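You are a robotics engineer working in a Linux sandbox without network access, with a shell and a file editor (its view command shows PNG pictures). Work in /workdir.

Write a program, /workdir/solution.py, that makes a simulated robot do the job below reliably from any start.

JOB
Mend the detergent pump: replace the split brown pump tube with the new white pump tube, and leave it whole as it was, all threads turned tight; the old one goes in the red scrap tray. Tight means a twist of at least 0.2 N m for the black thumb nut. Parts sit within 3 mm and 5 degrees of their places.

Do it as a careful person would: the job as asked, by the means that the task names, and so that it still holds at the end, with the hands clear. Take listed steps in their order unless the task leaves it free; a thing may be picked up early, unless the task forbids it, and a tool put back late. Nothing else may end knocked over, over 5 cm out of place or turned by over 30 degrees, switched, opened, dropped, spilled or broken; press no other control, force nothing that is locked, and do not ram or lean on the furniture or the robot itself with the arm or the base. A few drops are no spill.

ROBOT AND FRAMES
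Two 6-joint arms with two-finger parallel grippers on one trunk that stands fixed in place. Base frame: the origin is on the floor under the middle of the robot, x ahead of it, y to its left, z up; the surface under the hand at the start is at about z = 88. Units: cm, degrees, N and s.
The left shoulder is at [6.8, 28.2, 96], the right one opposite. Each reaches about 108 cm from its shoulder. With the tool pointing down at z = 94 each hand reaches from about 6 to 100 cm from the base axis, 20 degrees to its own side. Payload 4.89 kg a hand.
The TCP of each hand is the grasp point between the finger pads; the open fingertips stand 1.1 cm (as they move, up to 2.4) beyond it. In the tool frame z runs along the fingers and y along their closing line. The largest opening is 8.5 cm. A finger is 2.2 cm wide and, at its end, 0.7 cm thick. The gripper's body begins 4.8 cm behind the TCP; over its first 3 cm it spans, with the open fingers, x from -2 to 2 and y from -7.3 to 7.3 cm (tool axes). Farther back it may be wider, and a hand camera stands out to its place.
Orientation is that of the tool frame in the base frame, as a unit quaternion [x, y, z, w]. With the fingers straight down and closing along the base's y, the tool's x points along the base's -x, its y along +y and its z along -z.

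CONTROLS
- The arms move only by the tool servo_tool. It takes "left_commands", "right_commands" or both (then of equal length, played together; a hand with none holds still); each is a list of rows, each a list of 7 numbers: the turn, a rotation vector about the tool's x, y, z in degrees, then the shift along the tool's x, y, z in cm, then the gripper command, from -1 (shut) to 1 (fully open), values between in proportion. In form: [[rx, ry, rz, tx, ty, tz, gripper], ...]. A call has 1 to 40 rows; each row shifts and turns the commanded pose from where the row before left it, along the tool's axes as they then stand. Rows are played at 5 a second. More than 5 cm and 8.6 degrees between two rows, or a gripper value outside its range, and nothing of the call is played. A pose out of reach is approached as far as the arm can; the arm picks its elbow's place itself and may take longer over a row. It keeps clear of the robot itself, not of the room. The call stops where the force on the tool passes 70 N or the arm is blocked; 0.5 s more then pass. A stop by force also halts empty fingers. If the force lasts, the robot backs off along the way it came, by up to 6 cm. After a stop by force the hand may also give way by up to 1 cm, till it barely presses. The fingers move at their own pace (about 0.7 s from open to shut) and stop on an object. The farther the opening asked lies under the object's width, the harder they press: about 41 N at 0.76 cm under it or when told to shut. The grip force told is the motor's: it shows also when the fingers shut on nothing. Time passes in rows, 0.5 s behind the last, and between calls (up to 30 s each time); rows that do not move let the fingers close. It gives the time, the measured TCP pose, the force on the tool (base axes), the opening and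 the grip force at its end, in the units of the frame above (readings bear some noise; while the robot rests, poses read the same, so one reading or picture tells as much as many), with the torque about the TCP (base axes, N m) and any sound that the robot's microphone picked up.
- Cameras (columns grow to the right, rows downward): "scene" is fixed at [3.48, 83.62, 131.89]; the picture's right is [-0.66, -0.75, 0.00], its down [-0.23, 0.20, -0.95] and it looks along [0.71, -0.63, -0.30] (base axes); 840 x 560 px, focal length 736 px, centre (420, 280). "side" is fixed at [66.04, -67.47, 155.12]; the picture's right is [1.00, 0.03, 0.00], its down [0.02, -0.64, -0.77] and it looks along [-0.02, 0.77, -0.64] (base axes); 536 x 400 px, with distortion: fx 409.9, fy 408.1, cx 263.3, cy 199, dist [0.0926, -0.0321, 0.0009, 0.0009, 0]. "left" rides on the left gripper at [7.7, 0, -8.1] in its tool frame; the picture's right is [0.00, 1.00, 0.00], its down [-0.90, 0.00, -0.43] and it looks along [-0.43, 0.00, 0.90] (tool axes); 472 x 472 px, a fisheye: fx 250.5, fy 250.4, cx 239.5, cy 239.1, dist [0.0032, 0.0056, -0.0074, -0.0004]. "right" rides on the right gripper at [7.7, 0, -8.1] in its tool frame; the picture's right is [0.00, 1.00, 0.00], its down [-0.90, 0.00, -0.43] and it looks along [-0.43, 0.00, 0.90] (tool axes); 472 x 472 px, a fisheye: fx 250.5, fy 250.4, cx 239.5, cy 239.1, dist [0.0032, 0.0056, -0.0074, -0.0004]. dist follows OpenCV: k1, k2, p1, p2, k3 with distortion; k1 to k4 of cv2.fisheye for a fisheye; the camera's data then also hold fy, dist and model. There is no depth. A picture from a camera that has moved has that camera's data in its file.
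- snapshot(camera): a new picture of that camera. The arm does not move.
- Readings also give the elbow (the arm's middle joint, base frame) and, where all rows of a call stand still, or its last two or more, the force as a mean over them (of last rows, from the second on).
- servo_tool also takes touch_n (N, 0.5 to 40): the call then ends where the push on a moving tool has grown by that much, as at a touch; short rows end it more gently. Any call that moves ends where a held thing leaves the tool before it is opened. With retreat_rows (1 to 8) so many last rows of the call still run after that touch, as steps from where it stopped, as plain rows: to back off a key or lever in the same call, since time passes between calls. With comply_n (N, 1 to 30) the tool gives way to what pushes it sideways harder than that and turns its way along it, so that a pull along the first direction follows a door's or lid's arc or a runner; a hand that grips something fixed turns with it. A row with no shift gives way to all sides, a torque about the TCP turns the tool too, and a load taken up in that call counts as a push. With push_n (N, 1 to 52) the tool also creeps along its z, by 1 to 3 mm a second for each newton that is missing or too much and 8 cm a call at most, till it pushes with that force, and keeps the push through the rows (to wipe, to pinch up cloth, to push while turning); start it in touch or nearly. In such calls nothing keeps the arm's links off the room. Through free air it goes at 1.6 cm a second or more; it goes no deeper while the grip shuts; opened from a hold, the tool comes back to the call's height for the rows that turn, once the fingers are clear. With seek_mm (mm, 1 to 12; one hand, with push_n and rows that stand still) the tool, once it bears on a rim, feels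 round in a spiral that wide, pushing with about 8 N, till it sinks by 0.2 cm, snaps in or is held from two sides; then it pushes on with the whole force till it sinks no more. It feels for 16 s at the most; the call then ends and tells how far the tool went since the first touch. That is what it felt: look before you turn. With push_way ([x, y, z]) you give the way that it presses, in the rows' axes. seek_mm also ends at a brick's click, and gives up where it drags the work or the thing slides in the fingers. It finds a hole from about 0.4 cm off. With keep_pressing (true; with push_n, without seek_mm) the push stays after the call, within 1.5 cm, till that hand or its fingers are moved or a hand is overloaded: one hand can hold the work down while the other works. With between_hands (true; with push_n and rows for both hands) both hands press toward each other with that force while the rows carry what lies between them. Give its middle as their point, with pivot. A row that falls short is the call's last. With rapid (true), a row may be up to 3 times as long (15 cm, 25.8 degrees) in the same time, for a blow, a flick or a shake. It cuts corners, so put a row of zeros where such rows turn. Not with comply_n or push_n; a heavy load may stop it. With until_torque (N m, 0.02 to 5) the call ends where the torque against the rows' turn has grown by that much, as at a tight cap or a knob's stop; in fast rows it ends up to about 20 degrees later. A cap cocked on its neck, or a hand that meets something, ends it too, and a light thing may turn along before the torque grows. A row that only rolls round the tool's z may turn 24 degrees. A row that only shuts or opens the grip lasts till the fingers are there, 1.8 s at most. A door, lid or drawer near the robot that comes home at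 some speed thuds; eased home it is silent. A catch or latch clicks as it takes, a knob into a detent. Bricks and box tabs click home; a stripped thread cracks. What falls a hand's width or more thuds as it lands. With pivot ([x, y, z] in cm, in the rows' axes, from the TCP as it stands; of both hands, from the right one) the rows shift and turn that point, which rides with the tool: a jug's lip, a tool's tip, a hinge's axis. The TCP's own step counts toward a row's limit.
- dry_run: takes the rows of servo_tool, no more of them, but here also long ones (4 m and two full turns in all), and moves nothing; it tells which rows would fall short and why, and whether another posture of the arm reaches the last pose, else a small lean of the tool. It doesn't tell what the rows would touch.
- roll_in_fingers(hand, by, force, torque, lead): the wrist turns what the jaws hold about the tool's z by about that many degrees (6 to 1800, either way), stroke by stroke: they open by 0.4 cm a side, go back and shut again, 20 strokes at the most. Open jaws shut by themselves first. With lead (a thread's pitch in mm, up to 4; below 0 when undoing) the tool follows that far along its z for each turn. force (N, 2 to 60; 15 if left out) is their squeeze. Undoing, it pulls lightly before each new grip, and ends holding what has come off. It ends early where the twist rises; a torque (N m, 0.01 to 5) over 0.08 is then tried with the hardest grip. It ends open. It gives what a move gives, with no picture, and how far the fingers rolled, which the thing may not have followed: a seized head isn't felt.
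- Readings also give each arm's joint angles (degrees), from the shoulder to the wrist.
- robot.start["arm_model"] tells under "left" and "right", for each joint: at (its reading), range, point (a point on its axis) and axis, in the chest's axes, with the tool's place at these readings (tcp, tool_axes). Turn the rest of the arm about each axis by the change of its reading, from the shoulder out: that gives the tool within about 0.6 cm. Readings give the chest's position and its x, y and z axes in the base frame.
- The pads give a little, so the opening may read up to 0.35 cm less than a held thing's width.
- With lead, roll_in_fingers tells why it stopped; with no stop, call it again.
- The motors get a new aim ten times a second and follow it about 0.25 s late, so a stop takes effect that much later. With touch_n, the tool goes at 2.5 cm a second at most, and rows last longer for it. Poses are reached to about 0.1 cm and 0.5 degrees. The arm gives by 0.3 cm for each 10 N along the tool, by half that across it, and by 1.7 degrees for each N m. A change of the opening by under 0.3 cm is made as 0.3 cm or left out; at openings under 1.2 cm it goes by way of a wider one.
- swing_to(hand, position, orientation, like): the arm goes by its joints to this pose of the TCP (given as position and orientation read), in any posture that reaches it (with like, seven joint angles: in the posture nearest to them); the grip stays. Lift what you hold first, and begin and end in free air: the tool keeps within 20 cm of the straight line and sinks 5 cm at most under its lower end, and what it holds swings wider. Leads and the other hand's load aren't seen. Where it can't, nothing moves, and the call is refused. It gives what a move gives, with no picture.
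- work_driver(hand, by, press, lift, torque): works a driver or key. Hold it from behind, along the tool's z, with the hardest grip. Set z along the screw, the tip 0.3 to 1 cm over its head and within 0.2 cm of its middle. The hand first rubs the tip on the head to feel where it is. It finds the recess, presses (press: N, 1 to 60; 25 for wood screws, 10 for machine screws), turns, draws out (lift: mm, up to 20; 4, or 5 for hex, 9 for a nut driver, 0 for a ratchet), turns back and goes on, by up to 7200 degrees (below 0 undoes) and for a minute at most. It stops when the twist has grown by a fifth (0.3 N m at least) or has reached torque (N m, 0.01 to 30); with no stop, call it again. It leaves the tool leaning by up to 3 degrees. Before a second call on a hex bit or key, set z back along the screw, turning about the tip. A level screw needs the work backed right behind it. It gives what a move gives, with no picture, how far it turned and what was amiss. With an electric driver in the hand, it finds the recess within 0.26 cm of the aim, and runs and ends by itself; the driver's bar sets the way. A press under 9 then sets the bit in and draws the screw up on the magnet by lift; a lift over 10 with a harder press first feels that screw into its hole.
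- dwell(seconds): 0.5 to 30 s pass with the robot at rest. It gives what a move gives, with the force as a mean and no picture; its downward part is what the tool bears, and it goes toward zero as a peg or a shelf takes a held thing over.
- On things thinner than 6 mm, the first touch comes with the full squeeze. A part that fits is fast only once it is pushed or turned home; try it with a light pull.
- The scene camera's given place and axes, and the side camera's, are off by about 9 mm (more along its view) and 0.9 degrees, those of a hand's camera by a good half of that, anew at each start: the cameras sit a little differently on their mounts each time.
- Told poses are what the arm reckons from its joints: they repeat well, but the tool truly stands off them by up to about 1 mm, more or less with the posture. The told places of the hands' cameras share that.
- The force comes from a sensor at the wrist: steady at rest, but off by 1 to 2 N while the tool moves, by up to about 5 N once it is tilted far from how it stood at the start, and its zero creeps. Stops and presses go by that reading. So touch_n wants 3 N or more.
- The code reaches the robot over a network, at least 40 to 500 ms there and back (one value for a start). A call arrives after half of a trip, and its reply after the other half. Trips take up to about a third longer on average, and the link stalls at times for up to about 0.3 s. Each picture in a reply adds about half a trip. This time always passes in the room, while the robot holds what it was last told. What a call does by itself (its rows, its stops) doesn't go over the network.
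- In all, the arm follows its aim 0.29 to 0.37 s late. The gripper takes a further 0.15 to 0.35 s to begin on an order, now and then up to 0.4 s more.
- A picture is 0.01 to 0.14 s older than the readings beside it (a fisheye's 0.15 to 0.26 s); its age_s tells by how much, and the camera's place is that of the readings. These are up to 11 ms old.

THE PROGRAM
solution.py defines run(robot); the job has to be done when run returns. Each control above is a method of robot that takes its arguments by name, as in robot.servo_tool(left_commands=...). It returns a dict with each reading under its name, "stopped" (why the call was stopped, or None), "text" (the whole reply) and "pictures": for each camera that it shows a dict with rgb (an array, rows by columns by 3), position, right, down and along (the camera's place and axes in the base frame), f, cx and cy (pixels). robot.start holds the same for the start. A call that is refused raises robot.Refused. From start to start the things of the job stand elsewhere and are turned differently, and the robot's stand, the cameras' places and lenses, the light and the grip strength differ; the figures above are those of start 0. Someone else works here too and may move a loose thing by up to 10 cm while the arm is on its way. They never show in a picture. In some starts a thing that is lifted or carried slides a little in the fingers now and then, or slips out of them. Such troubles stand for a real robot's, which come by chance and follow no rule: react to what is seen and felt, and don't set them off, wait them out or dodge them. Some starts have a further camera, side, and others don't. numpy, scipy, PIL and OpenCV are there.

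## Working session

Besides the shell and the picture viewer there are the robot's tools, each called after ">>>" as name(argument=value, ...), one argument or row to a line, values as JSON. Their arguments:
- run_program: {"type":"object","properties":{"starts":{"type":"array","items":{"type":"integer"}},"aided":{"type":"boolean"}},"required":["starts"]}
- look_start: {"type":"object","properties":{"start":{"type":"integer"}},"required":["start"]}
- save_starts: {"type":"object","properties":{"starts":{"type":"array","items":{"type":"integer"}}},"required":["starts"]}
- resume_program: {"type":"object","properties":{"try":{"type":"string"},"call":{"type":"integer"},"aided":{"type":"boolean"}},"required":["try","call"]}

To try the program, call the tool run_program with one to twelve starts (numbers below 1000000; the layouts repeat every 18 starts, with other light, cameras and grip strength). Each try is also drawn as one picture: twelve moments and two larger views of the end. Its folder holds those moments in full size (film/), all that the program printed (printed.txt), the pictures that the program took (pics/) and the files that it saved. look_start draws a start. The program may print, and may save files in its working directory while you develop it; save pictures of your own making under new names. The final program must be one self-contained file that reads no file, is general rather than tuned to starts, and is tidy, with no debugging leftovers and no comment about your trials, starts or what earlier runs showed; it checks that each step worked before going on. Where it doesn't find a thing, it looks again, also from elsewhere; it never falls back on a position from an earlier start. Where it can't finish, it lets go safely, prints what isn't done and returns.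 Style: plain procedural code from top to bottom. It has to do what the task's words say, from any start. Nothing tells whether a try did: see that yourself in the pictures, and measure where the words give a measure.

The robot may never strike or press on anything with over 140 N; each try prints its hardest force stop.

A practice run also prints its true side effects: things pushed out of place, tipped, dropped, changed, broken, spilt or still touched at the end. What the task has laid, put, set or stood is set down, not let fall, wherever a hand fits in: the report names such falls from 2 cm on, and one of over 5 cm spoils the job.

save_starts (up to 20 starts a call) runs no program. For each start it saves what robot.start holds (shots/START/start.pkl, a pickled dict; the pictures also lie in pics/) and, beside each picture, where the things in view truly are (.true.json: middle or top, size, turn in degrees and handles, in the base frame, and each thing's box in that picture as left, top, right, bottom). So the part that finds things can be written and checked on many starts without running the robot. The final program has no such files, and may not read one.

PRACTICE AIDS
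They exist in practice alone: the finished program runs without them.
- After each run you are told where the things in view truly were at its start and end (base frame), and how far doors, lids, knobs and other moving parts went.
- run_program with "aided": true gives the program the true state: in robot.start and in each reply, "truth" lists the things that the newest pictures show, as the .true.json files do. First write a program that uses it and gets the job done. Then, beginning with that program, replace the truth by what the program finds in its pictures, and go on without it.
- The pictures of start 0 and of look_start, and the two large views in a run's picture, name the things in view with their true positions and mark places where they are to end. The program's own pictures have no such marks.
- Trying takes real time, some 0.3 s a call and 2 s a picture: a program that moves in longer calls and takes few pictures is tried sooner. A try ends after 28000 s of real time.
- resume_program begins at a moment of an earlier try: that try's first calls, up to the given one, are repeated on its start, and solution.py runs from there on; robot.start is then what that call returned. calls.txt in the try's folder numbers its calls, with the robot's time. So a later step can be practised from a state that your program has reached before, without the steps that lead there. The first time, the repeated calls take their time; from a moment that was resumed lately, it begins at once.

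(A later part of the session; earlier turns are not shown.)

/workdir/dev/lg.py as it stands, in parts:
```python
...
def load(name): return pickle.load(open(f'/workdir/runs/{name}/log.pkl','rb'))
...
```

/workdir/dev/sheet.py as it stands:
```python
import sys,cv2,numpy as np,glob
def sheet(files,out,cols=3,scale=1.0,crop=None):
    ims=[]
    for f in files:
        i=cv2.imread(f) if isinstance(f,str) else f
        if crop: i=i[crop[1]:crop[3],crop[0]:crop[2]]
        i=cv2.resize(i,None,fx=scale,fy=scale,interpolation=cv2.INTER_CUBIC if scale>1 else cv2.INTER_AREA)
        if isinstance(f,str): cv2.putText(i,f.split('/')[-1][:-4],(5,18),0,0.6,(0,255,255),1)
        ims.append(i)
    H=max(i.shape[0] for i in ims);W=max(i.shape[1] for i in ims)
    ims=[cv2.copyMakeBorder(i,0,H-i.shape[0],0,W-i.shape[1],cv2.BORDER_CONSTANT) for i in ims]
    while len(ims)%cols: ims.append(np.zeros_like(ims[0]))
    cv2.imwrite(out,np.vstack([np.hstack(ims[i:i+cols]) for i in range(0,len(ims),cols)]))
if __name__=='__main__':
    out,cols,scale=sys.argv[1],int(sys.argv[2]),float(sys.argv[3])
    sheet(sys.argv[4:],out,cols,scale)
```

```bash
cd /workdir; cat dev/dbg.py dev/vt.py dev/lg.py; cat dev/e13.py
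```

```text
import pickle, time
LOG = []
def new_job(robot):
    s = robot.start
    return SimpleNamespace(robot=robot, reading=s, aim={h: told_pose(s, h) for h in SIDES},
        grip={h: -1.0 if s[h+'_grip_force'] > 1 else min(1.0, s[h+'_opening']/4.25-1) for h in SIDES})
def brief(job, h='left', tag=''):
    r = job.reading; T = tool_now(job, h)
    extra = [l for l in r['text'].split('\n') if not l.startswith(('clock','chest','left_','right_','left joints','right joints'))]
    print(tag, 't%.0f p%s yaw%.1f lean(%.1f,%.1f) F%s T%s op%.2f g%.0f %s' % (r['clock'], r[h+'_position'], yaw_of(T@DOWN), *np.degrees(T[:2,2]), r.get(h+'_mean force', r[h+'_force']), r[h+'_wrist_torque'], r[h+'_opening'], r[h+'_grip_force'], '; '.join(extra)[:160]))
def truth(r, name): return [t for t in r['truth'] if t['name'] == name and 'centre' in t]
def tshort(r, name): return [(t['centre'], t['yaw'], t['tilt']) for t in truth(r, name)]
def snap(job, cam, tag=''):
    r = job.robot.snapshot(camera=cam)
    LOG.append(dict(tag=tag, cam=cam, pic=r['pictures'][cam], reading={k: v for k, v in job.reading.items() if k != 'pictures'}, truth=r.get('truth')))
    pickle.dump(LOG, open('log.pkl', 'wb'))
    return r
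import sys,time,glob; sys.path.insert(0,'/workdir/dev')
exec(''.join(open(f).read() for f in sorted(glob.glob('/workdir/src/[1-9]*.py'))))
from lg import load
from sheet import sheet
np.set_printoptions(precision=2,suppress=True,linewidth=200)
I=np.eye(4)
def view_of(e,K=I):
    pic=e['pic']; h=e['cam']
    C=np.eye(4); C[:3,:3]=Rotation.from_matrix(np.stack([pic['right'],pic['down'],pic['along']],1)).as_matrix()
    T=C@inv(MOUNT); T[:3,3]=e['reading'][h+'_position']
    return make_view(pic,T,MOUNT@K,e['reading'][h+'_opening'])
def tr(e,name,dy=0,dz=0):
    t=[t for t in e['truth'] if t['name']==name and 'centre' in t]
    return level(t[0]['centre'],t[0]['yaw'])@frame((0,-dy,-dz)) if t else None
def overlay(view,scene=None,pose=None,others=(),sc=2,size=None,tag='',mask=False):
    im=cv2.resize(view.rgb[:,:,::-1].astype(np.uint8),None,fx=sc,fy=sc,interpolation=cv2.INTER_CUBIC)
    if mask:
        cs,_=cv2.findContours(cv2.resize(view.clear,None,fx=sc,fy=sc,interpolation=0),cv2.RETR_LIST,cv2.CHAIN_APPROX_SIMPLE); cv2.drawContours(im,cs,-1,(255,0,255),1)
    if scene:
        eye=camera_of(view)[:3,3]; E=edges_of(scene); P,_=outline(E,pose,eye)
        E=E[~hidden(P,eye,placed(scene,pose)+list(others))&in_picture(view,P)]
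        if len(E):
          at,n=seen_edges(view,E,pose); off=nearest_edge(view,at,n,2)
          for p,nn,o in zip(at,n,off):
            q=(p+.5)*sc-.5; t=nn[::-1]*[1,-1]*sc*.6
            cv2.line(im,tuple(int(round(v*16)) for v in q-t),tuple(int(round(v*16)) for v in q+t),(0,255,0) if abs(o)<1.2 else (0,0,255),1,cv2.LINE_AA,4)
          if size:
            c=(at.max(0)+at.min(0))/2; h=np.ptp(at,axis=0).max()/2+12; b=(np.clip([*(c-h),*(c+h)],0,472)*sc).astype(int)
            im=im[b[1]:b[3],b[0]:b[2]]
    if size: im=cv2.resize(im,(size,size),interpolation=cv2.INTER_AREA)
    cv2.putText(im,tag,(4,16),0,0.5,(0,0,255),1)
    return im
S=dict(THINGS,nut=THINGS['first nut'])
FULL=[(S['pump'],I),(S['old tube'],frame((0,0,5.2))),(S['cover'],frame((0,0,7.2))),(S['nut'],frame((5.2,0,7.6))),(S['nut'],frame((-5.2,0,7.6)))]
import sys,pickle,cv2,numpy as np,glob
sys.path.insert(0,'/workdir/dev')
from sheet import sheet
def load(name): return pickle.load(open(f'/workdir/runs/{name}/log.pkl','rb'))
if __name__=='__main__':
    cols,scale=int(sys.argv[1]),float(sys.argv[2]); ims=[]
    for a in sys.argv[3:]:
        name,idx=a.split(':'); L=load(name)
        for i in (range(len(L)) if idx=='all' else [int(v) for v in idx.split(',')]):
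            im=cv2.resize(L[i]['pic']['rgb'][:,:,::-1],None,fx=scale,fy=scale,interpolation=cv2.INTER_AREA if scale<1 else cv2.INTER_CUBIC)
            cv2.putText(im,f"{name[9:]}:{i} {L[i]['tag']}",(5,18),0,0.6,(0,0,255),2); ims.append(im)
    sheet(ims,'/workdir/pics/a.png',cols,1.0)
def tpose(r,name,dy,dz):
    t=truth(r,name)[0]
    return level(t['centre'],t['yaw'])@frame((0,-dy,-dz))
def run(robot):
    t0=time.time()
    job=new_job(robot); h='left'
    s=robot.start
    P=tpose(s,'detergent pump',0,0); N=tpose(s,'new white pump tube',0,0)
    move(job,'right',tool_at([52,-22,108],0,-15)); snap(job,'right','survey')
    move(job,'right',tool_at([36,-40,108],0))
    for y in (42,15):
        move(job,h,tool_at([54,y,108],0,-15)); r=snap(job,h,'survey')
    c=P[:3,3].copy(); b=bearing(h,c); c[2]=101
    move(job,h,level(c,b)@tool_at([-9,0,2],0,-15)); snap(job,h,'pump')
    for w in (-120,0,120):
        move(job,h,tool_at(c,b+w)); r=snap(job,h,'pump')
    P2=tpose(r,'detergent pump',0,0)
    if apart(P,P2)>.3: print('PUMP MOVED',P[:2,3],P2[:2,3])
    c=N[:3,3].copy(); b=bearing(h,c)
    move(job,h,tool_at([c[0]-3,c[1],101],b)); r=snap(job,h,'tube')
    N2=tpose(r,'new white pump tube',0,0)
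    if apart(N,N2)>.3: print('TUBE MOVED',N[:2,3],N2[:2,3]); N=N2
    G=min((N@tool_at([0,-4.2,2.2],a) for a in (0,180)),key=lambda g:abs(wrist_angle(h,g)))
    move(job,h,raised(G,4.5)); r=snap(job,h,'tube')
    set_opening(job,h,3.4); r=snap(job,h,'tube')
    N2=tpose(r,'new white pump tube',0,0)
    if apart(N,N2)>.3:
        print('TUBE MOVED late',N[:2,3],N2[:2,3]); N=N2
        G=min((N@tool_at([0,-4.2,2.2],a) for a in (0,180)),key=lambda g:abs(wrist_angle(h,g))); move(job,h,raised(G,4.5))
    if not try_move(job,h,G,0.5,touch_n=5): brief(job,tag='touch')
    snap(job,h,'pre'); set_opening(job,h,0)
    last=None
    def st(tag):
        nonlocal last
        t=truth(job.reading,'new white pump tube')[0]; T=tool_now(job,h)
        v=np.r_[carry(inv(T),np.array(t['centre'])),wrapped(t['yaw']-yaw_of(T@DOWN)),t['tilt'],job.reading['left_opening']]
        if last is None or np.abs((v-last)/[.2,.2,.2,1.5,1.5,.2]).max()>1:
            print(tag,'t%.0f'%job.reading['clock'],'z%.1f'%T[2,3],v.round(1),t['centre'],job.reading['stopped'] or '', 'heard' if 'heard' in job.reading['text'] else ''); last=v
    st('grip')
    path=[raised(G,1),raised(G,3),at_height(G,97)]+[tool_at(p,0) for p in ([52,35,97],[50,20,97],[50,20,102],[56,25,102],[50,35,102],[50,30,94])]
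    for i,p in enumerate(path):
        try_move(job,h,p); st(f'm{i}')
        if i in (1,5): snap(job,h,'held')
        if job.reading['left_opening']<.5:
            snap(job,h,'lost'); break
    else:
        try_move(job,h,tool_at([50,30,91],0),0.2,touch_n=3); st('down')
    set_opening(job,h,4); move(job,h,raised(job.aim[h],5)); set_opening(job,h,8.5); snap(job,h,'parked')
    print('real %.0f'%(time.time()-t0))
```

```bash
cd /workdir; for f in dev/e5.py dev/e6.py dev/e7.py dev/e8.py dev/e9.py dev/e10.py dev/e11.py dev/e12.py; do echo "#### $f"; cat $f; done | cut -c1-220; ls runs; cat dev/pr.sh
```

```text
#### dev/e5.py
def views(tag):
    S.verbose=False
    c=np.array([70.3,15.85])
    for p,R in [((c[0]+2,c[1],101),down(1,0)),((c[0]-4,c[1],100.5),down(1,-15)),((c[0],c[1],101),down(91))]:
        go('left',p,R,g=1); snap('left',tag)
    go('left',(c[0],c[1],103),down(1))
    S.verbose=True
def run(robot):
    init(robot)
    rel([0,0,3]); roll(150); snap('left','nut held')
    go('left',[52,22,98],down(0)); go('left',[52,22,91.5],down(0)); go('left',[52,22,90],down(0),step=0.1,touch_n=3)
    grip('left',gcmd(4.6)); rel([0,0,12])
    c=np.array([70.3,15.85])
    views('cover')
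    go('left',[*c,102],down(1),g=gcmd(4.6)); go('left',[*c,98.2],down(1),step=0.5,touch_n=5); snap('left','cover pre')
    grip('left',-1); snap('left','cover gripped')
    rel([0,0,1],step=0.2); rel([0,0,4],step=1); snap('left','cover held'); T('clear pump cover')
    go('left',[50,8,103],down(0)); snap('left','cover held'); go('left',[50,8,92],down(0)); go('left',[50,8,90],down(0),step=0.1,touch_n=3)
    grip('left',gcmd(4.6)); rel([0,0,4]); snap('left','cover on table'); rel([0,0,8]);snap('left','cover on table'); T('clear pump cover')
    views('rotor')
    go('left',[*c,102],down(1),g=gcmd(3.4)); go('left',[*c,97.6],down(1),step=0.5,touch_n=5); snap('left','rotor pre')
    grip('left',-1); snap('left','rotor gripped')
    rel([0,0,0.5],step=0.1);rel([0,0,0.5],step=0.1); rel([0,0,4],step=1); snap('left','rotor held'); T('pump rotor')
    go('left',[48,37,103],down(0)); snap('left','rotor held'); go('left',[48,37,93.5],down(0)); go('left',[48,37,90],down(0),step=0.1,touch_n=3)
    grip('left',gcmd(3.6)); rel([0,0,4]); snap('left','rotor on table'); rel([0,0,8]);snap('left','rotor on table'); T('pump rotor')
    views('old tube')
    snap('scene');snap('side')
#### dev/e6.py
def run(robot):
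    init(robot); S.verbose=False
    h='left'
    cp,cR=pose(h)
    def mv(p,R=None,step=4,rest=0,tag=''):
        nonlocal cp,cR
        R=R or cR; p=np.array(p,float)
        rows=rows_to(cp,cR,p,R,1.0,step)+[[0,0,0,0,0,0,1.0]]*rest
        r=call('servo_tool',left_commands=rows); cp,cR=p,R
        mp,mR=pose(h)
        print(tag,p.round(2),'err',(mp-cp).round(2),np.degrees((mR*cR.inv()).as_rotvec()).round(2),r['left_joint angles'],r['stopped'] or '')
    for c in ([60,15],[84.8,4.6]):
        c=np.array([*c,100.5])
        mv(c+[-12,0,4],down(20)); mv(c,tag='arrive'); mv(c,rest=3,tag='rest')
        for d in ([.03,0,0],[.06,0,0],[.1,0,0],[.2,0,0],[.15,0,0],[.1,0,0],[0,0,0],[0,.05,0],[0,.1,0],[0,.05,0],[0,0,0]): mv(c+d)
        mv(c+[0,0,-.5],step=.1); mv(c+[0,0,-.7],step=.1); mv(c); mv(c,down(20,.3));mv(c,down(20,.6));mv(c,down(20,.3)); mv(c,down(20)); mv(c,down(21));mv(c,down(20))
        mv(c+[-5,5,0]);mv(c,tag='back'); mv(c+[-5,-5,0]);mv(c,tag='back');mv(c,down(-100));mv(c,down(20));mv(c,down(120));mv(c,down(20))
    mv([84.8,4.6,102]);mv([84.8,4.6,100.5]); print(S.last['text'])
#### dev/e7.py
def run(robot):
    init(robot)
    c=np.array([70.27,15.84]); a=np.radians(-89); ey=np.array([-np.sin(a),np.cos(a)])
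    t=c-5.48*ey
    go('left',[*t,101],down(1),g=gcmd(3.8)); go('left',[*t,97.1],step=0.5,touch_n=5); snap('left','tube pre')
    grip('left',-1); rel([0,0,0.5],step=0.1); rel([0,0,0.5],step=0.1); rel([0,0,2.5],step=.5); snap('left','old held 0'); T('split brown pump tube')
    trials('split brown pump tube',t,99.6,97.1,[(0,0),(.1,0),(-.1,0),(0,.1),(.2,0),(-.2,0),(0,.2),(0,-.3),(0,0)])
    go('left',[*t,103]); go('left',[58,-5,103],down(0)); snap('left','old held 0'); go('left',[58,-5,92.6]); go('left',[58,-5,91],step=.1,touch_n=3)
    grip('left',gcmd(3.8)); rel([0,0,6]); snap('left','old on table'); rel([0,0,4]); T('split brown pump tube')
    go('left',[*(c+[2,0]),101],down(1),g=1); snap('left','empty')
    a=np.radians(100.6); n=np.array([63.32,39.52])-5.48*np.array([-np.sin(a),np.cos(a)])
    go('left',[*n,101],down(10.6),g=gcmd(3.8)); go('left',[*n,92.7],step=1,touch_n=5); snap('left','new pre')
    grip('left',-1); rel([0,0,3]); snap('left','new held 180'); rel([0,0,7]); 
    go('left',[*t,102],down(-90)); go('left',[*t,102],down(-179)); go('left',[*t,99.6]);snap('left','new held 180'); T('new white pump tube')
    trials('new white pump tube',t,99.6,97.1,[(0,0)],-179)
    go('left',[*t,96.7],step=0.15,touch_n=5); grip('left',gcmd(3.8)); go('left',[*t,102]); snap('left','new in'); T('new white pump tube')
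    go('left',[*t,102],down(-90)); go('left',[*(c+[2,0]),102],down(1)); snap('left','new in')
#### dev/e8.py
def run(robot):
    init(robot); S.verbose=False
    go('right',[30,-42,112],down(0))
    t=truth('pump rotor',snap('scene'))
    print(t, truth('detergent pump'))
    c=np.array([70.3,15.85])
    go('left',[48,37,100],down(0),g=gcmd(3.6)); go('left',[48,37,92.4],down(0),step=1)
    S.verbose=True
    grip('left',-1); rel([0,0,10]); go('left',[*c,102],down(1)); snap('left','rotor held')
    print(truth('pump rotor',S.last))
    S.verbose=False
    trials('pump rotor',c,100.4,97.6,[(0,0),(0.1,0),(0.2,0),(0,-0.15),(0,0.3)])
    S.verbose=True
    go('left',[c[0]+0.25,c[1]+0.2,100.6],down(1))
    call('servo_tool',left_commands=[[0,0,0,0,0,0,-1]]*5,push_n=8,seek_mm=5)
    print(truth('pump rotor',S.last),truth('detergent pump',S.last))
    sync(); snap('left','rotor seek')
#### dev/e9.py
def run(robot):
    init(robot); S.verbose=False
    c=np.array([70.3,15.85])
    grip('left',gcmd(3.4)); rel([0,0,6]); print(truth('pump rotor',S.last))
    go('left',[50,7.9,102],down(1),g=gcmd(4.6)); go('left',[50,7.9,91],down(1),step=1)
    S.verbose=True
    grip('left',-1); rel([0,0,10]); go('left',[*c,102],down(1)); snap('left','cover held')
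    print(truth('clear pump cover',S.last))
    S.verbose=False
    trials('clear pump cover',c,100.6,98.2,[(0,0),(0.1,0),(0,-0.15),(0.25,0)])
    trials('clear pump cover',c,100.6,98.2,[(0,0)],yaw=2)
    trials('clear pump cover',c,100.6,98.2,[(0,0)],yaw=3)
    S.verbose=True
    go('left',[c[0]+0.2,c[1]+0.2,100.4],down(2))
    call('servo_tool',left_commands=[[0,0,0,0,0,0,-1]]*5,push_n=8,seek_mm=5)
    print(truth('clear pump cover',S.last),truth('detergent pump',S.last))
    sync(); snap('left','cover seek')
#### dev/e10.py
def run(robot):
    init(robot); S.verbose=False
    c=np.array([70.21,21.02])
    grip('left',gcmd(4.6)); rel([0,0,6]); print(truth('clear pump cover',S.last))
    go('left',[52.07,28,102],down(1),g=gcmd(4.2)); go('left',[52.07,28,90.7],down(1),step=1)
    S.verbose=True
    grip('left',-1); rel([0,0,10]); go('left',[*c,102],down(1)); snap('left','nut held')
    print(truth('black thumb nut',S.last))
    S.verbose=False
    trials('black thumb nut',c,100.3,98.3,[(0,0),(0.1,0),(0,-0.15),(0.25,0),(0,0.4)])
    S.verbose=True
    go('left',[*c,100.3],down(1))
    call('servo_tool',left_commands=[[0,0,0,0,0,0,-1]]*5,push_n=6,seek_mm=5)
    print(truth('black thumb nut',S.last),truth('detergent pump',S.last))
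    sync(); snap('left','nut seek')
    for i in range(2):
        call('roll_in_fingers',hand='left',by=1800,lead=1.0,torque=0.3)
        print(truth('black thumb nut',S.last),truth('detergent pump',S.last))
    snap('left','nut tight')
#### dev/e11.py
def run(robot):
    job=new_job(robot); h='left'
    for p in ([70,15,100],[90,-20,100],[40,-45,110]):
        r=robot.dry_run(left_commands=rows_between(h,job.aim[h],tool_at(p,0),1.0,100,60)); print({k:v for k,v in r.items() if k!='truth'})
    move(job,h,tool_at([70.1,21.1,98.35],100)); brief(job)
    set_opening(job,h,0); brief(job)
    for k in range(8):
        play(job,h,[[0,0,8,0,0,0.002,-1]]*30,until_torque=0.2); brief(job)
        print(tshort(job.reading,'black thumb nut')[0],tshort(job.reading,'detergent pump'))
        if job.reading['stopped']: break
        set_opening(job,h,3.6); move(job,h,tool_at([70.1,21.1,98.32],100)); set_opening(job,h,0)
    for k in range(6):
        play(job,h,[[0,0,1,0,0,0,-1]]*2+[[0,0,0,0,0,0,-1]]*2); brief(job)
        print(tshort(job.reading,'black thumb nut')[0][1],tshort(job.reading,'detergent pump'))
    set_opening(job,h,3.6); brief(job)
    print(tshort(job.reading,'black thumb nut')[0][1],tshort(job.reading,'detergent pump'))
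#### dev/e12.py
def run(robot):
    job=new_job(robot); h='left'
    def st(): print('    ',tshort(job.reading,'black thumb nut')[0],tshort(job.reading,'detergent pump'))
    move(job,h,tool_at([70.1,21.14,98.3],0))
    for tq in (0.2,0.3,0.4):
        job.reading=robot.roll_in_fingers(hand=h,by=200,lead=1.0,torque=tq,force=40); brief(job,tag=f'rif{tq}'); st()
    job.aim[h]=tool_now(job,h); set_opening(job,h,3.6)
    for tq in (0.2,0.3,0.4,0.5,0.7):
        move(job,h,tool_at([70.1,21.14,98.3],0)); set_opening(job,h,0)
        play(job,h,[[0,0,3,0,0,0.0,-1]]*30,until_torque=tq); brief(job,tag=f'own{tq}'); st()
        set_opening(job,h,3.6)
    st()
002_start0
003_start0
004_start0
005_start0
006_start0
008_start1
009_start0
010_start0
011_start0
012_start0
013_start0
014_start0
015_start0
016_start1
016_start2
016_start3
016_start4
016_start5
016_start6
#!/bin/bash
d=${1:-$(ls -d /workdir/runs/* | tail -1)}; echo $d; sed 's/| left joints allow[^|]*//; s/left_//g; s/| joint angles: \[[^]]*\]//; s/ pics \[\]//' $d/printed.txt | cut -c1-${2:-420}
```

View /workdir/start0/pics/000_scene.png

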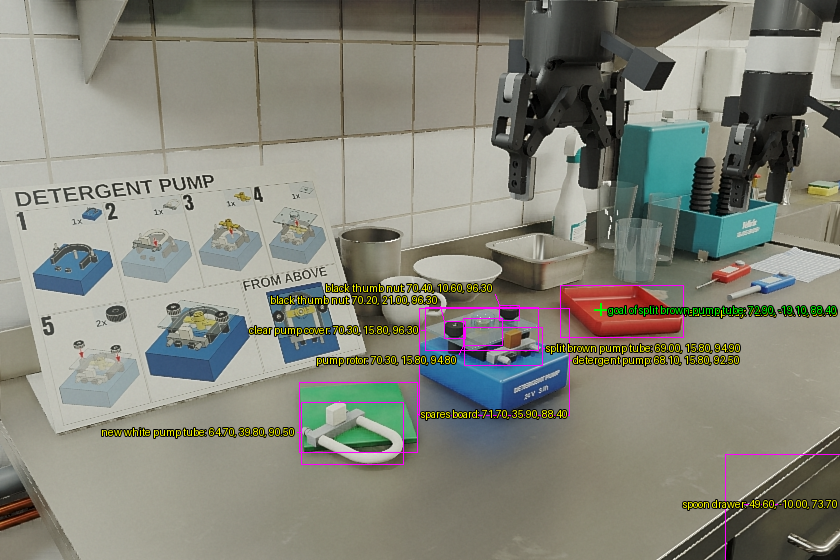

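```bash
cd /workdir; cat start0/pics/000_scene.true.json 2>/dev/null | head -c 3000; ls shots/0 shots/0/pics; cat dev/t4.py dev/t5.py | cut -c1-220
```

```text
shots/0:
pics
start.pkl

shots/0/pics:
000_left.json
000_left.png
000_left.true.json
000_right.json
000_right.png
000_right.true.json
000_scene.json
000_scene.png
000_scene.true.json
000_side.json
000_side.png
000_side.true.json
from vt import *
import pickle
K=pickle.load(open('K16.pkl','rb')); ims=[]
TB=[(S['new tube'],I)]
for s in range(1,7):
    L=load(f'016_start{s}')
    for i in (1,7,8,9,11,12,13):
        v=view_of(L[i],K[s]); t=time.time(); T=tr(L[i if i>1 else 7],'new white pump tube',-1.3,1.7)
        if i in (11,12):
            G=min((v.tool@inv(tool_at((0,-5.5,3.9),a)) for a in (0,180)),key=lambda g:apart(g,T))
            F=[fit(v,TB,G@frame((0,0,dz)),[.3,.1,.5,2,6,1],0.6) for dz in (0,-.6,-1.2)]
        else:
            F=[fit(v,TB,c,[.5,.5,.5,5,5,4],0.5) for c in search(v,TB,[*v.tool[:2,3]+[10*(i<4),0],88.4],35 if i<4 else 14,4)]
        f=max(F,key=lambda f:f.match*f.shown**.5)
        D=inv(T)@f.pose; tt=[t for t in L[i]['truth'] if t['name']=='new white pump tube']
        print(s,i,np.array([f.match for f in F]),'fit',carry(D,np.array([0,-1.3,1.7]))-[0,-1.3,1.7],turn_of(D),'tilt',tt[0]['tilt'] if tt else None,'m%.2f s%.2f c%.2f'%(f.match,f.shown,f.colour),'%.1fs'%(time.time()-t))
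        if i in (1,8,12,13): ims.append(overlay(v,TB,f.pose,size=260,sc=3,tag=f'{s}:{i}'))
sheet(ims,'/workdir/pics/a.png',6)
from vt import *
import pickle
L=load('006_start0'); k=frame((-0.34,-0.50,-0.59),(0.09,-0.39,-0.57)); ims=[]
def show(v,name,F,tag):
    f=max(F,key=lambda f:f.match); print(tag,name,np.array([f.match for f in F]),f.pose[:3,3],turn_of(f.pose),'m%.2f s%.2f c%.2f'%(f.match,f.shown,f.colour)); ims.append(overlay(v,[(S[name],I)],f.pose,size=390,sc=5,tag=t
for i,name in ((8,'cover'),(9,'cover'),(9,'nut'),(17,'rotor'),(18,'rotor'),(18,'nut')):
    v=view_of(L[i],k); sc=[(S[name],I)]
    show(v,name,[fit(v,sc,c,[.5,.5,.03,.1,.1,4],0.4) for c in search(v,sc,[*v.tool[:2,3],88],16,4)],str(i))
for i,name,z in ((0,'nut',2.7),(6,'cover',3.0),(7,'cover',3.0),(15,'rotor',4.4),(16,'rotor',4.4)):
    v=view_of(L[i],k); sc=[(S[name],I)]; G=v.tool@inv(tool_at((0,0,z),90)); print('  nominal',G[:3,3])
    show(v,name,[fit(v,sc,G@frame((0,0,dz)),[.05,.2,.5,4,1,2],0.4) for dz in (0,-.5,-1)],str(i))
K=pickle.load(open('K16.pkl','rb'))
for s in range(1,7):
    L=load(f'016_start{s}'); v=view_of(L[0]); sc=[(S['tray'],I)]
    show(v,'tray',[fit(v,sc,c,[.7,.7,.6,1,1,4],0.6) for c in search(v,sc,[62,-22,88],30,2)],f's{s}'); print('    ',[(t['centre'],t['yaw']) for t in L[0]['truth'] if 'tray' in t['name'] and 'centre' in t])
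sheet(ims[:16],'/workdir/pics/a.png',4)
```

```bash
cd /workdir; for r in 003_start0 004_start0 005_start0 006_start0 012_start0 013_start0 014_start0 015_start0; do echo "## $r"; grep -n -i "roll" runs/$r/calls.txt | head -20 | cut -c1-200; done; grep -n -i -A2 "roll" runs/00[345]_start0/printed.txt runs/012_start0/printed.txt | cut -c1-600 | head -60; cat dev/e3.py dev/e4.py | cut -c1-200
```

```text
## 003_start0
22:22 68.4 s roll_in_fingers
25:25 136.4 s roll_in_fingers
## 004_start0
22:22 68.4 s roll_in_fingers
25:25 136.4 s roll_in_fingers
26:26 198.9 s roll_in_fingers
27:27 230.7 s roll_in_fingers
## 005_start0
22:22 68.4 s roll_in_fingers
25:25 136.4 s roll_in_fingers
26:26 198.9 s roll_in_fingers
27:27 230.7 s roll_in_fingers
## 006_start0
22:22 68.4 s roll_in_fingers
25:25 136.4 s roll_in_fingers
26:26 198.9 s roll_in_fingers
27:27 230.7 s roll_in_fingers
## 012_start0
22:22 68.4 s roll_in_fingers
25:25 136.4 s roll_in_fingers
26:26 198.9 s roll_in_fingers
27:27 230.7 s roll_in_fingers
266:266 651.3 s roll_in_fingers
267:267 715.1 s roll_in_fingers
## 013_start0
22:22 68.4 s roll_in_fingers
25:25 136.4 s roll_in_fingers
26:26 198.9 s roll_in_fingers
27:27 230.7 s roll_in_fingers
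266:266 651.3 s roll_in_fingers
267:267 715.1 s roll_in_fingers
## 014_start0
22:22 68.4 s roll_in_fingers
25:25 136.4 s roll_in_fingers
26:26 198.9 s roll_in_fingers
27:27 230.7 s roll_in_fingers
266:266 651.3 s roll_in_fingers
267:267 715.1 s roll_in_fingers
## 015_start0
22:22 68.4 s roll_in_fingers
25:25 136.4 s roll_in_fingers
26:26 198.9 s roll_in_fingers
27:27 230.7 s roll_in_fingers
266:266 651.3 s roll_in_fingers
267:267 715.1 s roll_in_fingers
283:283 756.8 s roll_in_fingers
284:284 770.0 s roll_in_fingers
285:285 782.7 s roll_in_fingers
runs/003_start0/printed.txt:37:>> roll_in_fingers {'hand': 'left', 'by': -360, 'force': 40, 'lead': -1.0, 'torque': 0.6} pics [] dt 66.1
runs/003_start0/printed.txt:38:   clock: 68.4 | left_position: [70.09, 21.03, 98.47] | left_orientation: [0.002, 1.0, -0.004, -0.003] | left_force: [-0.2, -0.3, 0.2] | left_mean force: [0.04, -0.19, 0.21] | left_wrist_torque: [0.04, -0.03, -0.01] | left_opening: 4.08 | left_grip_force: 0.0 | left_joint angles: [6.4, 26.0, 0.0, 81.0, 106.8, 89.4, 6.2] | fingers rolled: -360.0 | strokes: 4
runs/003_start0/printed.txt-39-[{'name': 'detergent pump', 'centre': [68.1, 15.8, 92.5], 'size': [13.2, 15.6, 9.0], 'yaw': -89.0, 'tilt': 0, 'foot_top_z': [88.0, 97.0]}, {'name': 'new white pump tube', 'centre': [64.7, 39.8, 90.5], 'size': [8.0, 9.6, 3.4], 'yaw': 101.0, 'tilt': 0, 'foot_top_z': [88.8, 92.2]}, {'name': 'pump rotor', 'centre': [70.3, 15.9, 94.8], 'size': [6.6, 1.9, 3.2], 'yaw': -89.0, 'tilt': 0, 'foot_top_z': [93.2, 96.4]}, {'name': 'clear pump cover', 'centre': [70.3, 15.8, 96.3], 'size': [12.8, 9.2, 2.2], 'yaw': -89.0, 'tilt': 0, 'foot_top_z': [95.2, 97.4]}, {'name': 'black th
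runs/003_start0/printed.txt:40:>> roll_in_fingers {'hand': 'left', 'by': -1800, 'force': 15, 'lead': -1.0} pics [] dt 89.1
runs/003_start0/printed.txt:41:   clock: 136.4 | left_position: [70.12, 21.04, 98.89] | left_orientation: [0.939, -0.344, 0.003, -0.004] | left_force: [0.2, 0.2, -0.3] | left_mean force: [0.3, 0.08, -0.48] | left_wrist_torque: [-0.02, 0.03, 0.0] | left_opening: 4.08 | left_grip_force: 0.1 | left_joint angles: [6.8, 25.7, 0.0, 81.1, 107.1, 90.3, 146.5] | fingers rolled: -860.0 | strokes: 6
runs/003_start0/printed.txt-42-[{'name': 'black thumb nut', 'centre': [70.2, 21.1, 96.7], 'size': [2.7, 2.7, 1.5], 'yaw': 50.0, 'tilt': 0, 'foot_top_z': [95.9, 97.4]}, {'name': 'black thumb nut', 'centre': [70.4, 10.7, 96.3], 'size': [2.7, 2.7, 1.5], 'yaw': -89.0, 'tilt': 0, 'foot_top_z': [95.6, 97.1]}]
--
runs/004_start0/printed.txt:1:>> roll_in_fingers {'hand': 'left', 'by': -1800, 'force': 15, 'lead': -1.0} pics [] dt 78.5
runs/004_start0/printed.txt:2:   clock: 198.9 | left_position: [70.13, 21.05, 99.14] | left_orientation: [0.94, -0.342, -0.001, 0.007] | left_force: [-0.2, 0.6, 0.1] | left_mean force: [-0.03, 0.64, 0.09] | left_wrist_torque: [-0.08, -0.03, 0.0] | left_opening: 4.08 | left_grip_force: 0.1 | left_joint angles: [6.3, 25.8, 0.0, 80.2, 105.8, 89.2, 146.3] | fingers rolled: -720.0 | strokes: 5
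runs/004_start0/printed.txt-3-[{'name': 'black thumb nut', 'centre': [70.2, 21.1, 96.9], 'size': [2.7, 2.7, 1.5], 'yaw': 50.0, 'tilt': 0, 'foot_top_z': [96.1, 97.6]}, {'name': 'black thumb nut', 'centre': [70.4, 10.7, 96.3], 'size': [2.7, 2.7, 1.5], 'yaw': -89.0, 'tilt': 0, 'foot_top_z': [95.6, 97.1]}]
runs/004_start0/printed.txt:4:>> roll_in_fingers {'hand': 'left', 'by': -1800, 'force': 15, 'lead': -1.0} pics [] dt 35.3
runs/004_start0/printed.txt:5:   clock: 230.7 | left_position: [70.15, 21.03, 99.81] | left_orientation: [0.94, -0.342, 0.002, 0.002] | left_force: [0.0, 0.8, -0.3] | left_wrist_torque: [-0.11, 0.0, 0.01] | left_opening: 2.67 | left_grip_force: 40.6 | left_joint angles: [6.6, 25.4, 0.0, 80.0, 105.6, 89.7, 146.5] | fingers rolled: -360.0 | strokes: 3 | stopped: it has come off its thread and is still held
runs/004_start0/printed.txt-6-[{'name': 'black thumb nut', 'centre': [70.2, 21.1, 97.5], 'size': [2.7, 2.7, 1.5], 'yaw': 50.0, 'tilt': 1, 'foot_top_z': [96.7, 98.3]}, {'name': 'black thumb nut', 'centre': [70.4, 10.7, 96.3], 'size': [2.7, 2.7, 1.5], 'yaw': -89.0, 'tilt': 0, 'foot_top_z': [95.6, 97.1]}]
runs/004_start0/printed.txt:7:dict_keys(['stopped', 'text', 'clock', 'left_position', 'left_orientation', 'left_force', 'left_wrist_torque', 'left_opening', 'left_grip_force', 'left_joint angles', 'left_elbow', 'right_position', 'right_orientation', 'right_force', 'right_wrist_torque', 'right_opening', 'right_grip_force', 'right_joint angles', 'right_elbow', 'chest position', 'chest axes', 'fingers rolled', 'strokes', 'truth', 'pictures'])
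--
runs/012_start0/printed.txt:14:roll_ {'hand': 'left', 'by': 1800, 'lead': 1.0, 'torque': 0.3} t651 p[70.11, 21.04, 98.66] yaw-159.3 lean(-0.4,0.5) F[-0.36, 0.15, -0.52] T[0.0, -0.03, 0.02] op4.08 g0 fingers rolled: 1060.0; strokes: 7 dt80
runs/012_start0/printed.txt-15-[{'name': 'black thumb nut', 'centre': [70.1, 21.1, 96.6], 'size': [2.7, 2.7, 1.5], 'yaw': -72.0, 'tilt': 0, 'foot_top_z': [95.9, 97.4]}, {'name': 'black thumb nut', 'centre': [52.1, 22.0, 88.7], 'size': [2.7, 2.7, 1.5], 'yaw': 8.0, 'tilt': 0, 'foot_top_z': [88.0, 89.5]}] [{'name': 'detergent pump', 'centre': [68.1, 15.9, 92.5], 'size': [13.2, 15.6, 9.0], 'yaw': -89.0, 'tilt': 0, 'foot_top_z': [88.0, 97.0]}]
runs/012_start0/printed.txt:16:roll_ {'hand': 'left', 'by': 1800, 'lead': 1.0, 'torque': 0.3} t715 p[70.02, 21.1, 98.44] yaw-159.8 lean(0.1,0.2) F[-0.13, 0.43, 0.35] T[0.0, -0.01, 0.01] op4.08 g0 fingers rolled: 900.0; strokes: 6 dt83
runs/012_start0/printed.txt-17-[{'name': 'black thumb nut', 'centre': [70.1, 21.1, 96.4], 'size': [2.7, 2.7, 1.5], 'yaw': 107.0, 'tilt': 0, 'foot_top_z': [95.6, 97.1]}, {'name': 'black thumb nut', 'centre': [52.1, 22.0, 88.7], 'size': [2.7, 2.7, 1.5], 'yaw': 8.0, 'tilt': 0, 'foot_top_z': [88.0, 89.5]}] [{'name': 'detergent pump', 'centre': [68.1, 15.9, 92.5], 'size': [13.2, 15.6, 9.0], 'yaw': -88.0, 'tilt': 0, 'foot_top_z': [88.0, 97.0]}]
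def run(robot):
    init(robot)
    for i in range(6):
        r=call('roll_in_fingers',hand='left',by=-1800,force=15,lead=-1.0)
        print(truth('black thumb nut',r))
        if r['left_grip_force']>2: break
    print(r.keys())
    S.grip['left']=-1
    snap('left');snap('scene')
def here(h='left'): return pose(h)[0]
def rel(d,h='left',**kw): return go(h,here(h)+np.array(d,float),**kw)
def yaw_of(h='left'):
    x=pose(h)[1].apply([-1,0,0]); return np.degrees(np.arctan2(x[1],x[0]))
def roll(by,lead=0.0,h='left',step=24,**kw):
    n=int(np.ceil(abs(by)/step))
    return call('servo_tool',**{h+'_commands':[[0,0,by/n,0,0,lead*by/360/n,S.grip[h]]]*n},**kw)
def T(name,r=None): print('      T',[(t['centre'],t['yaw'],t['tilt']) for t in truth(name,r or S.last)])
def run(robot):
    init(robot)
    rel([0,0,3],step=0.5); snap('left','nut held'); 
    rel([0,0,3]); roll(140); snap('left','nut held')
    go('left',[52,28,95],down(0)); snap('left','nut held')
    go('left',[52,28,91.3],down(0)); go('left',[52,28,90],down(0),step=0.1,touch_n=3)
    T('black thumb nut')
    grip('left',gcmd(4.2)); rel([0,0,4]); snap('left','nut on table'); T('black thumb nut')
    go('left',[52,28,104],down(0))
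    n=np.array([70.4,10.67,96.3])
    go('left',[n[0],n[1],102],down(0)); snap('left')
    roll(150)
    R=pose('left')[1]
    go('left',[n[0],n[1],98.3],down(-150),step=1)
    for i in range(9):
        grip('left',-1)
        if i==0:
            for k in range(4): roll(-8,0.1,step=4)
            roll(-268,0.1)
        else: roll(-300,0.1)
        z=here()[2]
        r=rel([0,0,0.25],step=0.1)
        T('black thumb nut')
        if r['left_force'][2]>-2.5: break
        rel([0,0,-0.25],step=0.1)
        grip('left',gcmd(3.6))
        roll(300)
        go('left',[n[0],n[1],z],down(-150))
    rel([0,0,3],step=0.5); snap('left','nut held'); T('detergent pump')
```

```bash
cd /workdir; cat > dev/tmp.py <<'E'
import json,glob,pickle,numpy as np
for s in range(18):
    d={}
    for f in glob.glob(f'/workdir/shots/{s}/pics/*.true.json'):
        j=json.load(open(f))
        for t in (j if isinstance(j,list) else j.get('things',j.get('truth'))):
            if 'centre' in t: d.setdefault(t['name'],t)
    print(s,' | '.join('%s %s %.0f'%(n.split()[-1],np.round(d[n]['centre'][:2]),d[n]['yaw']) for n in ('detergent pump','pump rotor','clear pump cover','new white pump tube','red scrap tray') if n in d))
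s=pickle.load(open('/workdir/shots/3/start.pkl','rb'))
print({k:v for k,v in s['pictures']['left'].items() if k!='rgb'}); print(s['left_position'],s['left_orientation'],s['right_position'])
print(sorted(d))
E
python dev/tmp.py
```

```text
0 pump [68. 16.] -89 | rotor [70. 16.] -89 | cover [70. 16.] -89 | tube [65. 40.] 101 | tray [ 73. -19.] -120
1 pump [81.  9.] -69 | rotor [83. 10.] -69 | cover [83. 10.] -69 | tube [86. 32.] 101 | tray [ 76. -27.] -116
2 pump [80. 23.] -132 | rotor [81. 22.] -132 | cover [81. 22.] -132 | tube [77. 46.] -47 | tray [ 76. -14.] -106
3 pump [82.  7.] -126 | rotor [84.  5.] -126 | cover [84.  5.] -126 | tube [74. 55.] -33 | tray [ 74. -18.] -82
4 pump [74. 26.] -102 | rotor [76. 26.] -102 | cover [76. 26.] -102 | tube [82. 50.] 171 | tray [74. -7.] -66
5 pump [60. 10.] -70 | rotor [62. 11.] -70 | cover [62. 11.] -70 | tube [62. 36.] 138 | tray [ 60. -22.] -112
6 pump [78.  1.] -118 | rotor [80.  0.] -118 | cover [80.  0.] -118 | tube [75. 27.] 56 | tray [ 69. -38.] -58
7 pump [63. 25.] -33 | rotor [64. 27.] -33 | cover [64. 27.] -33 | tube [68. 43.] 96
8 pump [80. 27.] -67 | rotor [82. 28.] -67 | cover [82. 28.] -67 | tube [82. 48.] 173
9 pump [73.  5.] -31 | rotor [74.  6.] -31 | cover [74.  6.] -31 | tube [82. 35.] -64 | tray [ 77. -34.] -124
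10 pump [63. 17.] -43 | rotor [65. 18.] -43 | cover [65. 18.] -43 | tube [71. 44.] -37 | tray [ 68. -15.] -107
11 pump [67. 10.] -140 | rotor [68.  8.] -140 | cover [68.  8.] -140 | tube [70. 38.] 121 | tray [ 77. -22.] -75
12 pump [74. 23.] -89 | rotor [76. 23.] -89 | cover [76. 23.] -89 | tube [76. 41.] 130 | tray [ 81. -19.] -105
13 pump [80. 19.] -62 | rotor [82. 20.] -62 | cover [82. 20.] -62 | tube [75. 36.] 170 | tray [ 74. -26.] -95
14 pump [69. 10.] -60 | rotor [70. 11.] -60 | cover [70. 11.] -60 | tube [86. 36.] -114 | tray [ 73. -17.] -83
15 pump [70. 15.] -69 | rotor [72. 16.] -69 | cover [72. 16.] -69 | tube [72. 50.] 123
16 pump [77. 13.] -122 | rotor [79. 11.] -122 | cover [79. 11.] -122 | tube [70. 30.] -176 | tray [ 68. -32.] -100
17 pump [63. -3.] -65 | rotor [65. -2.] -65 | cover [65. -2.] -65 | tube [70. 32.] -21 | tray [ 62. -25.] -59
{'position': array([ 44.96,  19.19, 127.38]), 'right': array([-1.e-04,  1.e+00, -4.e-04]), 'down': array([9.022e-01, 2.000e-04, 4.312e-01]), 'along': array([ 4.312e-01, -3.000e-04, -9.022e-01]), 'f': 250.5, 'cx': 239.5, 'cy': 239.1, 'fy': 250.4, 'dist': array([ 0.0032,  0.0056, -0.0074, -0.0004]), 'model': 'fisheye', 'age_s': 0.213}
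[52.67, 19.27, 119.16] [0.0, 1.0, 0.0, 0.0] [53.95, -15.13, 114.59]
['beaker', 'black thumb nut', 'clear pump cover', 'detergent pump', 'new white pump tube', 'pump rotor', 'red scrap tray', 'spares board', 'split brown pump tube', 'spoon drawer']
```

```bash
cd /workdir; cat dev/reach.py; python dev/reach.py 2>&1 | tail -30 | cut -c1-200; cat dev/t3.py | cut -c1-240; cat dev/sheet.py
```

```text
import json,pickle,numpy as np,glob
def things(s):
    th={}
    for f in glob.glob(f'/workdir/shots/{s}/pics/*.true.json'):
        for t in json.load(open(f))['things']:
            if 'centre' in t: th[(t['name'],tuple(t['centre']))]=t
    return list(th.values())
def zmax(p,side):
    r=np.hypot(p[0]-6,p[1]-42*side); r=np.sqrt(r*r-13.3**2)-10
    return 96-24.2+np.sqrt(81.68**2-r*r) if r<81.68 else 0
if __name__=='__main__':
  for s in range(18):
    T=things(s); out=f'{s:2d} '
    for n in ('black thumb nut','split brown pump tube','new white pump tube','red scrap tray'):
        for t in T:
            if t['name']==n:
                p=np.array(t['centre'][:2]); a=np.radians(t['yaw'])
                if 'tube' in n: p=p-3.0*np.array([-np.sin(a),np.cos(a)])
                out+=' | %s L%3.0f R%3.0f'%(n[:5],zmax(p,1),zmax(p,-1))
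    print(out)
 0  | black L131 R 93 | black L127 R110 | split L133 R110 | new w L136 R  0 | red s L 90 R128
 1  | black L116 R  0 | black L101 R 85 | split L115 R 98 | new w L110 R  0 | red s L  0 R127
 2  | black L115 R  0 | black L122 R  0 | split L124 R  0 | new w L129 R  0 | red s L 95 R123
 3  | black L102 R  0 | black L106 R104 | split L113 R 94 | new w L131 R  0 | red s L 89 R126
 4  | black L126 R  0 | black L126 R  0 | split L131 R  0 | new w L120 R  0 | red s L108 R121
 5  | black L137 R116 | black L131 R122 | split L136 R125 | new w L139 R  0 | red s L108 R139
 6  | black L108 R 95 | black L107 R115 | split L115 R111 | new w L125 R  0 | red s L  0 R135
 7  | black L141 R 93 | black L133 R 87 | split L138 R104 | new w L134 R  0
 8  | black L124 R  0 | black L116 R  0 | split L125 R  0 | new w L121 R  0
 9  | black L127 R113 | black L112 R104 | split L120 R116 | new w L125 R  0 | red s L  0 R127
10  | black L139 R108 | black L130 R107 | split L136 R116 | new w L135 R  0 | red s L108 R131
11  | black L125 R106 | black L130 R123 | split L132 R115 | new w L132 R  0 | red s L  0 R124
12  | black L127 R  0 | black L124 R 84 | split L130 R 82 | new w L126 R  0 | red s L  0 R118
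13  | black L122 R  0 | black L111 R  0 | split L122 R  0 | new w L129 R  0 | red s L  0 R128
14  | black L131 R108 | black L121 R111 | split L129 R117 | new w L120 R  0 | red s L 95 R127
15  | black L131 R 95 | black L124 R105 | split L131 R110 | new w L129 R  0
16  | black L116 R  0 | black L118 R105 | split L123 R 96 | new w L134 R  0 | red s L  0 R135
17  | black L130 R126 | black L119 R128 | split L127 R131 | new w L134 R  0 | red s L100 R139
from vt import *
for s in (2,4,6):
    L=load(f'016_start{s}')
    for i in (3,4,5,6):
        v=view_of(L[i]); e=L[i]
        print(s,i,e['pic'].get('age_s'),e['pic']['position']-camera_of(v)[:3,3],turn_of(inv(told_pose(e['reading'],'left'))@v.tool),e['reading']['left_position'],e['reading']['left_joint angles'],e['reading']['clock'])
    print({k:v for k,v in e['pic'].items() if k!='rgb'})
import sys,cv2,numpy as np,glob
def sheet(files,out,cols=3,scale=1.0,crop=None):
    ims=[]
    for f in files:
        i=cv2.imread(f) if isinstance(f,str) else f
        if crop: i=i[crop[1]:crop[3],crop[0]:crop[2]]
        i=cv2.resize(i,None,fx=scale,fy=scale,interpolation=cv2.INTER_CUBIC if scale>1 else cv2.INTER_AREA)
        if isinstance(f,str): cv2.putText(i,f.split('/')[-1][:-4],(5,18),0,0.6,(0,255,255),1)
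        ims.append(i)
    H=max(i.shape[0] for i in ims);W=max(i.shape[1] for i in ims)
    ims=[cv2.copyMakeBorder(i,0,H-i.shape[0],0,W-i.shape[1],cv2.BORDER_CONSTANT) for i in ims]
    while len(ims)%cols: ims.append(np.zeros_like(ims[0]))
    cv2.imwrite(out,np.vstack([np.hstack(ims[i:i+cols]) for i in range(0,len(ims),cols)]))
if __name__=='__main__':
    out,cols,scale=sys.argv[1],int(sys.argv[2]),float(sys.argv[3])
    sheet(sys.argv[4:],out,cols,scale)
```

```bash
cd /workdir; cat runs/014_start0/printed.txt | cut -c1-420 | head -20; echo; cat runs/015_start0/printed.txt | cut -c1-330 | head -12; python - <<'E'
import pickle
s=pickle.load(open('/workdir/shots/3/start.pkl','rb'))
for k,v in s['arm_model']['left'].items(): print(k,v)
E
python dev/lg.py 4 0.7 016_start1:0,1,2,4 016_start3:0,1,2,4 016_start5:0,1,2,4
```

```text
{'stopped': None, 'text': 'every row is in reach', 'every row is in reach': '', 'pictures': {}}
{'stopped': None, 'text': 'left hand would fall short: row 2, 3 (row 2: joint 3 at its end (1 is at the shoulder); short by 3.8 cm and 13.0 degrees; no clear posture reaches the last pose from here)', 'left hand would fall short': 'row 2, 3 (row 2: joint 3 at its end (1 is at the shoulder); short by 3.8 cm and 13.0 degrees; no clear posture reaches the last pose from here)', 'pictures': {}}
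{'stopped': None, 'text': 'left hand would fall short: row 3 (row 3: joint 3 at its end (1 is at the shoulder); short by 13.8 cm and 30.0 degrees; no clear posture reaches the last pose from here)', 'left hand would fall short': 'row 3 (row 3: joint 3 at its end (1 is at the shoulder); short by 13.8 cm and 30.0 degrees; no clear posture reaches the last pose from here)', 'pictures': {}}
 t723 p[70.04, 21.11, 98.49] yaw99.8 lean(0.2,-0.1) F[0.0, 0.4, -0.4] T[-0.04, 0.0, 0.02] op4.08 g0 
 t724 p[70.06, 21.12, 98.5] yaw99.8 lean(0.2,-0.1) F[0.62, 0.73, -0.28] T[-0.04, -0.06, 0.03] op2.67 g41 
 t730 p[70.07, 21.12, 98.44] yaw-110.0 lean(-0.0,-0.2) F[0.3, 0.9, 0.2] T[-0.05, -0.06, -0.1] op2.64 g41 stopped in row 27 (left hand): the torque grew by the amount asked; the commanded pose is now the measured one
([70.1, 21.2, 96.3], -100.0, 0) [([68.1, 15.9, 92.5], -88.0, 0)]
 t732 p[70.08, 21.12, 98.44] yaw-111.3 lean(-0.1,-0.1) F[-0.22, 0.52, 0.14] T[-0.08, -0.23, 0.09] op2.64 g40 
-102.0 [([68.1, 15.9, 92.5], -88.0, 0)]
 t733 p[70.07, 21.12, 98.44] yaw-113.6 lean(-0.1,-0.1) F[-0.29, 0.65, 0.1] T[-0.03, 0.18, 0.07] op2.64 g41 
-102.0 [([68.1, 15.9, 92.5], -88.0, 0)]
 t735 p[70.08, 21.12, 98.44] yaw-115.6 lean(-0.1,-0.1) F[-0.8, 0.04, -0.22] T[0.04, 0.01, 0.12] op2.61 g41 
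-102.0 [([68.1, 15.9, 92.5], -88.0, 0)]
 t736 p[70.08, 21.13, 98.44] yaw-117.7 lean(-0.1,-0.1) F[0.03, 0.61, 0.24] T[-0.08, -0.02, 0.13] op2.61 g41 
-102.0 [([68.1, 15.9, 92.5], -88.0, 0)]
 t738 p[70.08, 21.13, 98.44] yaw-119.7 lean(-0.1,-0.1) F[0.0, -0.07, 0.23] T[0.02, -0.03, 0.08] op2.55 g41 
-102.0 [([68.1, 15.9, 92.5], -88.0, 0)]
 t739 p[70.08, 21.13, 98.44] yaw-121.8 lean(-0.1,-0.1) F[-0.3, 0.29, -0.12] T[-0.02, -0.07, -0.01] op2.52 g40 
-102.0 [([68.1, 15.9, 92.5], -88.0, 0)]
 t740 p[70.08, 21.12, 98.44] yaw-121.8 lean(-0.1,-0.1) F[-0.3, 0.27, -0.32] T[-0.03, -0.07, 0.02] op3.63 g0 

rif0.2 t757 p[70.08, 21.13, 98.32] yaw-0.5 lean(0.1,-0.0) F[-0.31, 0.59, 0.05] T[-0.04, -0.05, 0.04] op3.93 g0 fingers rolled: 1.0; strokes: 2; stopped: the twist at the wrist rose to the torque asked for
     ([70.1, 21.2, 96.3], -113.0, 0) [([68.1, 15.9, 92.5], -88.0, 0)]
rif0.3 t770 p[70.1, 21.13, 98.34] yaw-3.7 lean(0.1,0.1) F[0.22, -0.1, 0.24] T[0.07, 0.05, 0.03] op3.81 g0 fingers rolled: 1.0; strokes: 2; stopped: the twist at the wrist rose to the torque asked for
     ([70.1, 21.2, 96.3], -116.0, 0) [([68.1, 15.9, 92.5], -88.0, 0)]
rif0.4 t783 p[70.12, 21.13, 98.35] yaw-8.4 lean(0.1,0.1) F[0.04, 0.53, 0.28] T[-0.05, 0.04, 0.02] op3.81 g0 fingers rolled: 0.0; strokes: 2; stopped: the twist at the wrist rose to the torque asked for
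     ([70.1, 21.2, 96.3], -122.0, 0) [([68.1, 15.9, 92.5], -88.0, 0)]
own0.2 t788 p[70.11, 21.13, 98.35] yaw-8.8 lean(0.1,0.1) F[-0.2, 0.9, 0.7] T[-0.08, 0.02, -0.43] op2.49 g41 stopped in row 5 (left hand): the torque grew by the amount asked; the commanded pose is now the measured one
     ([70.1, 21.2, 96.3], -122.0, 0) [([68.1, 15.9, 92.5], -88.0, 0)]
own0.3 t794 p[70.12, 21.13, 98.36] yaw-9.6 lean(0.2,0.1) F[0.2, 0.8, -0.1] T[-0.02, 0.03, -0.41] op2.49 g41 stopped in row 5 (left hand): the torque grew by the amount asked; the commanded pose is now the measured one
     ([70.1, 21.2, 96.3], -122.0, 0) [([68.1, 15.9, 92.5], -88.0, 0)]
own0.4 t799 p[70.13, 21.12, 98.27] yaw-10.3 lean(-0.1,-0.1) F[-0.7, -0.1, 0.5] T[0.09, -0.12, -0.41] op2.49 g40 stopped in row 6 (left hand): the torque grew by the amount asked; the commanded pose is now the measured one
     ([70.1, 21.2, 96.3], -123.0, 0) [([68.1, 15.9, 92.5], -88.0, 0)]
at [11.0, 1.66, 0.0, 81.19, 82.88, 90.0, 11.03]
range [[-170.0, 170.0], [-95.0, 112.0], [0.0, 0.0], [2.0, 164.0], [-66.0, 273.0], [-170.0, 170.0], [-175.0, 175.0]]
point [[6.0, 42.0, 0.0], [3.37, 28.45, 0.0], [3.37, 28.45, 0.0], [7.08, 41.08, 42.48], [45.26, 33.66, 47.36], [42.84, 21.19, 47.36], [52.66, 19.28, 37.37]]
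axis [[0.0, 0.0, -1.0], [0.1907, 0.9816, 0.0], [0.0, 0.0, 0.0], [0.1907, 0.9816, 0.0], [-0.1907, -0.9816, 0.0], [0.9816, -0.1907, 0.0005], [-0.0005, 0.0001, 1.0]]
slides [False, False, False, False, False, False, False]
tcp [52.66, 19.28, 23.16]
tool_axes [[-1.0, -0.0007, -0.0005], [-0.0007, 1.0, -0.0001], [0.0005, -0.0001, -1.0]]
```

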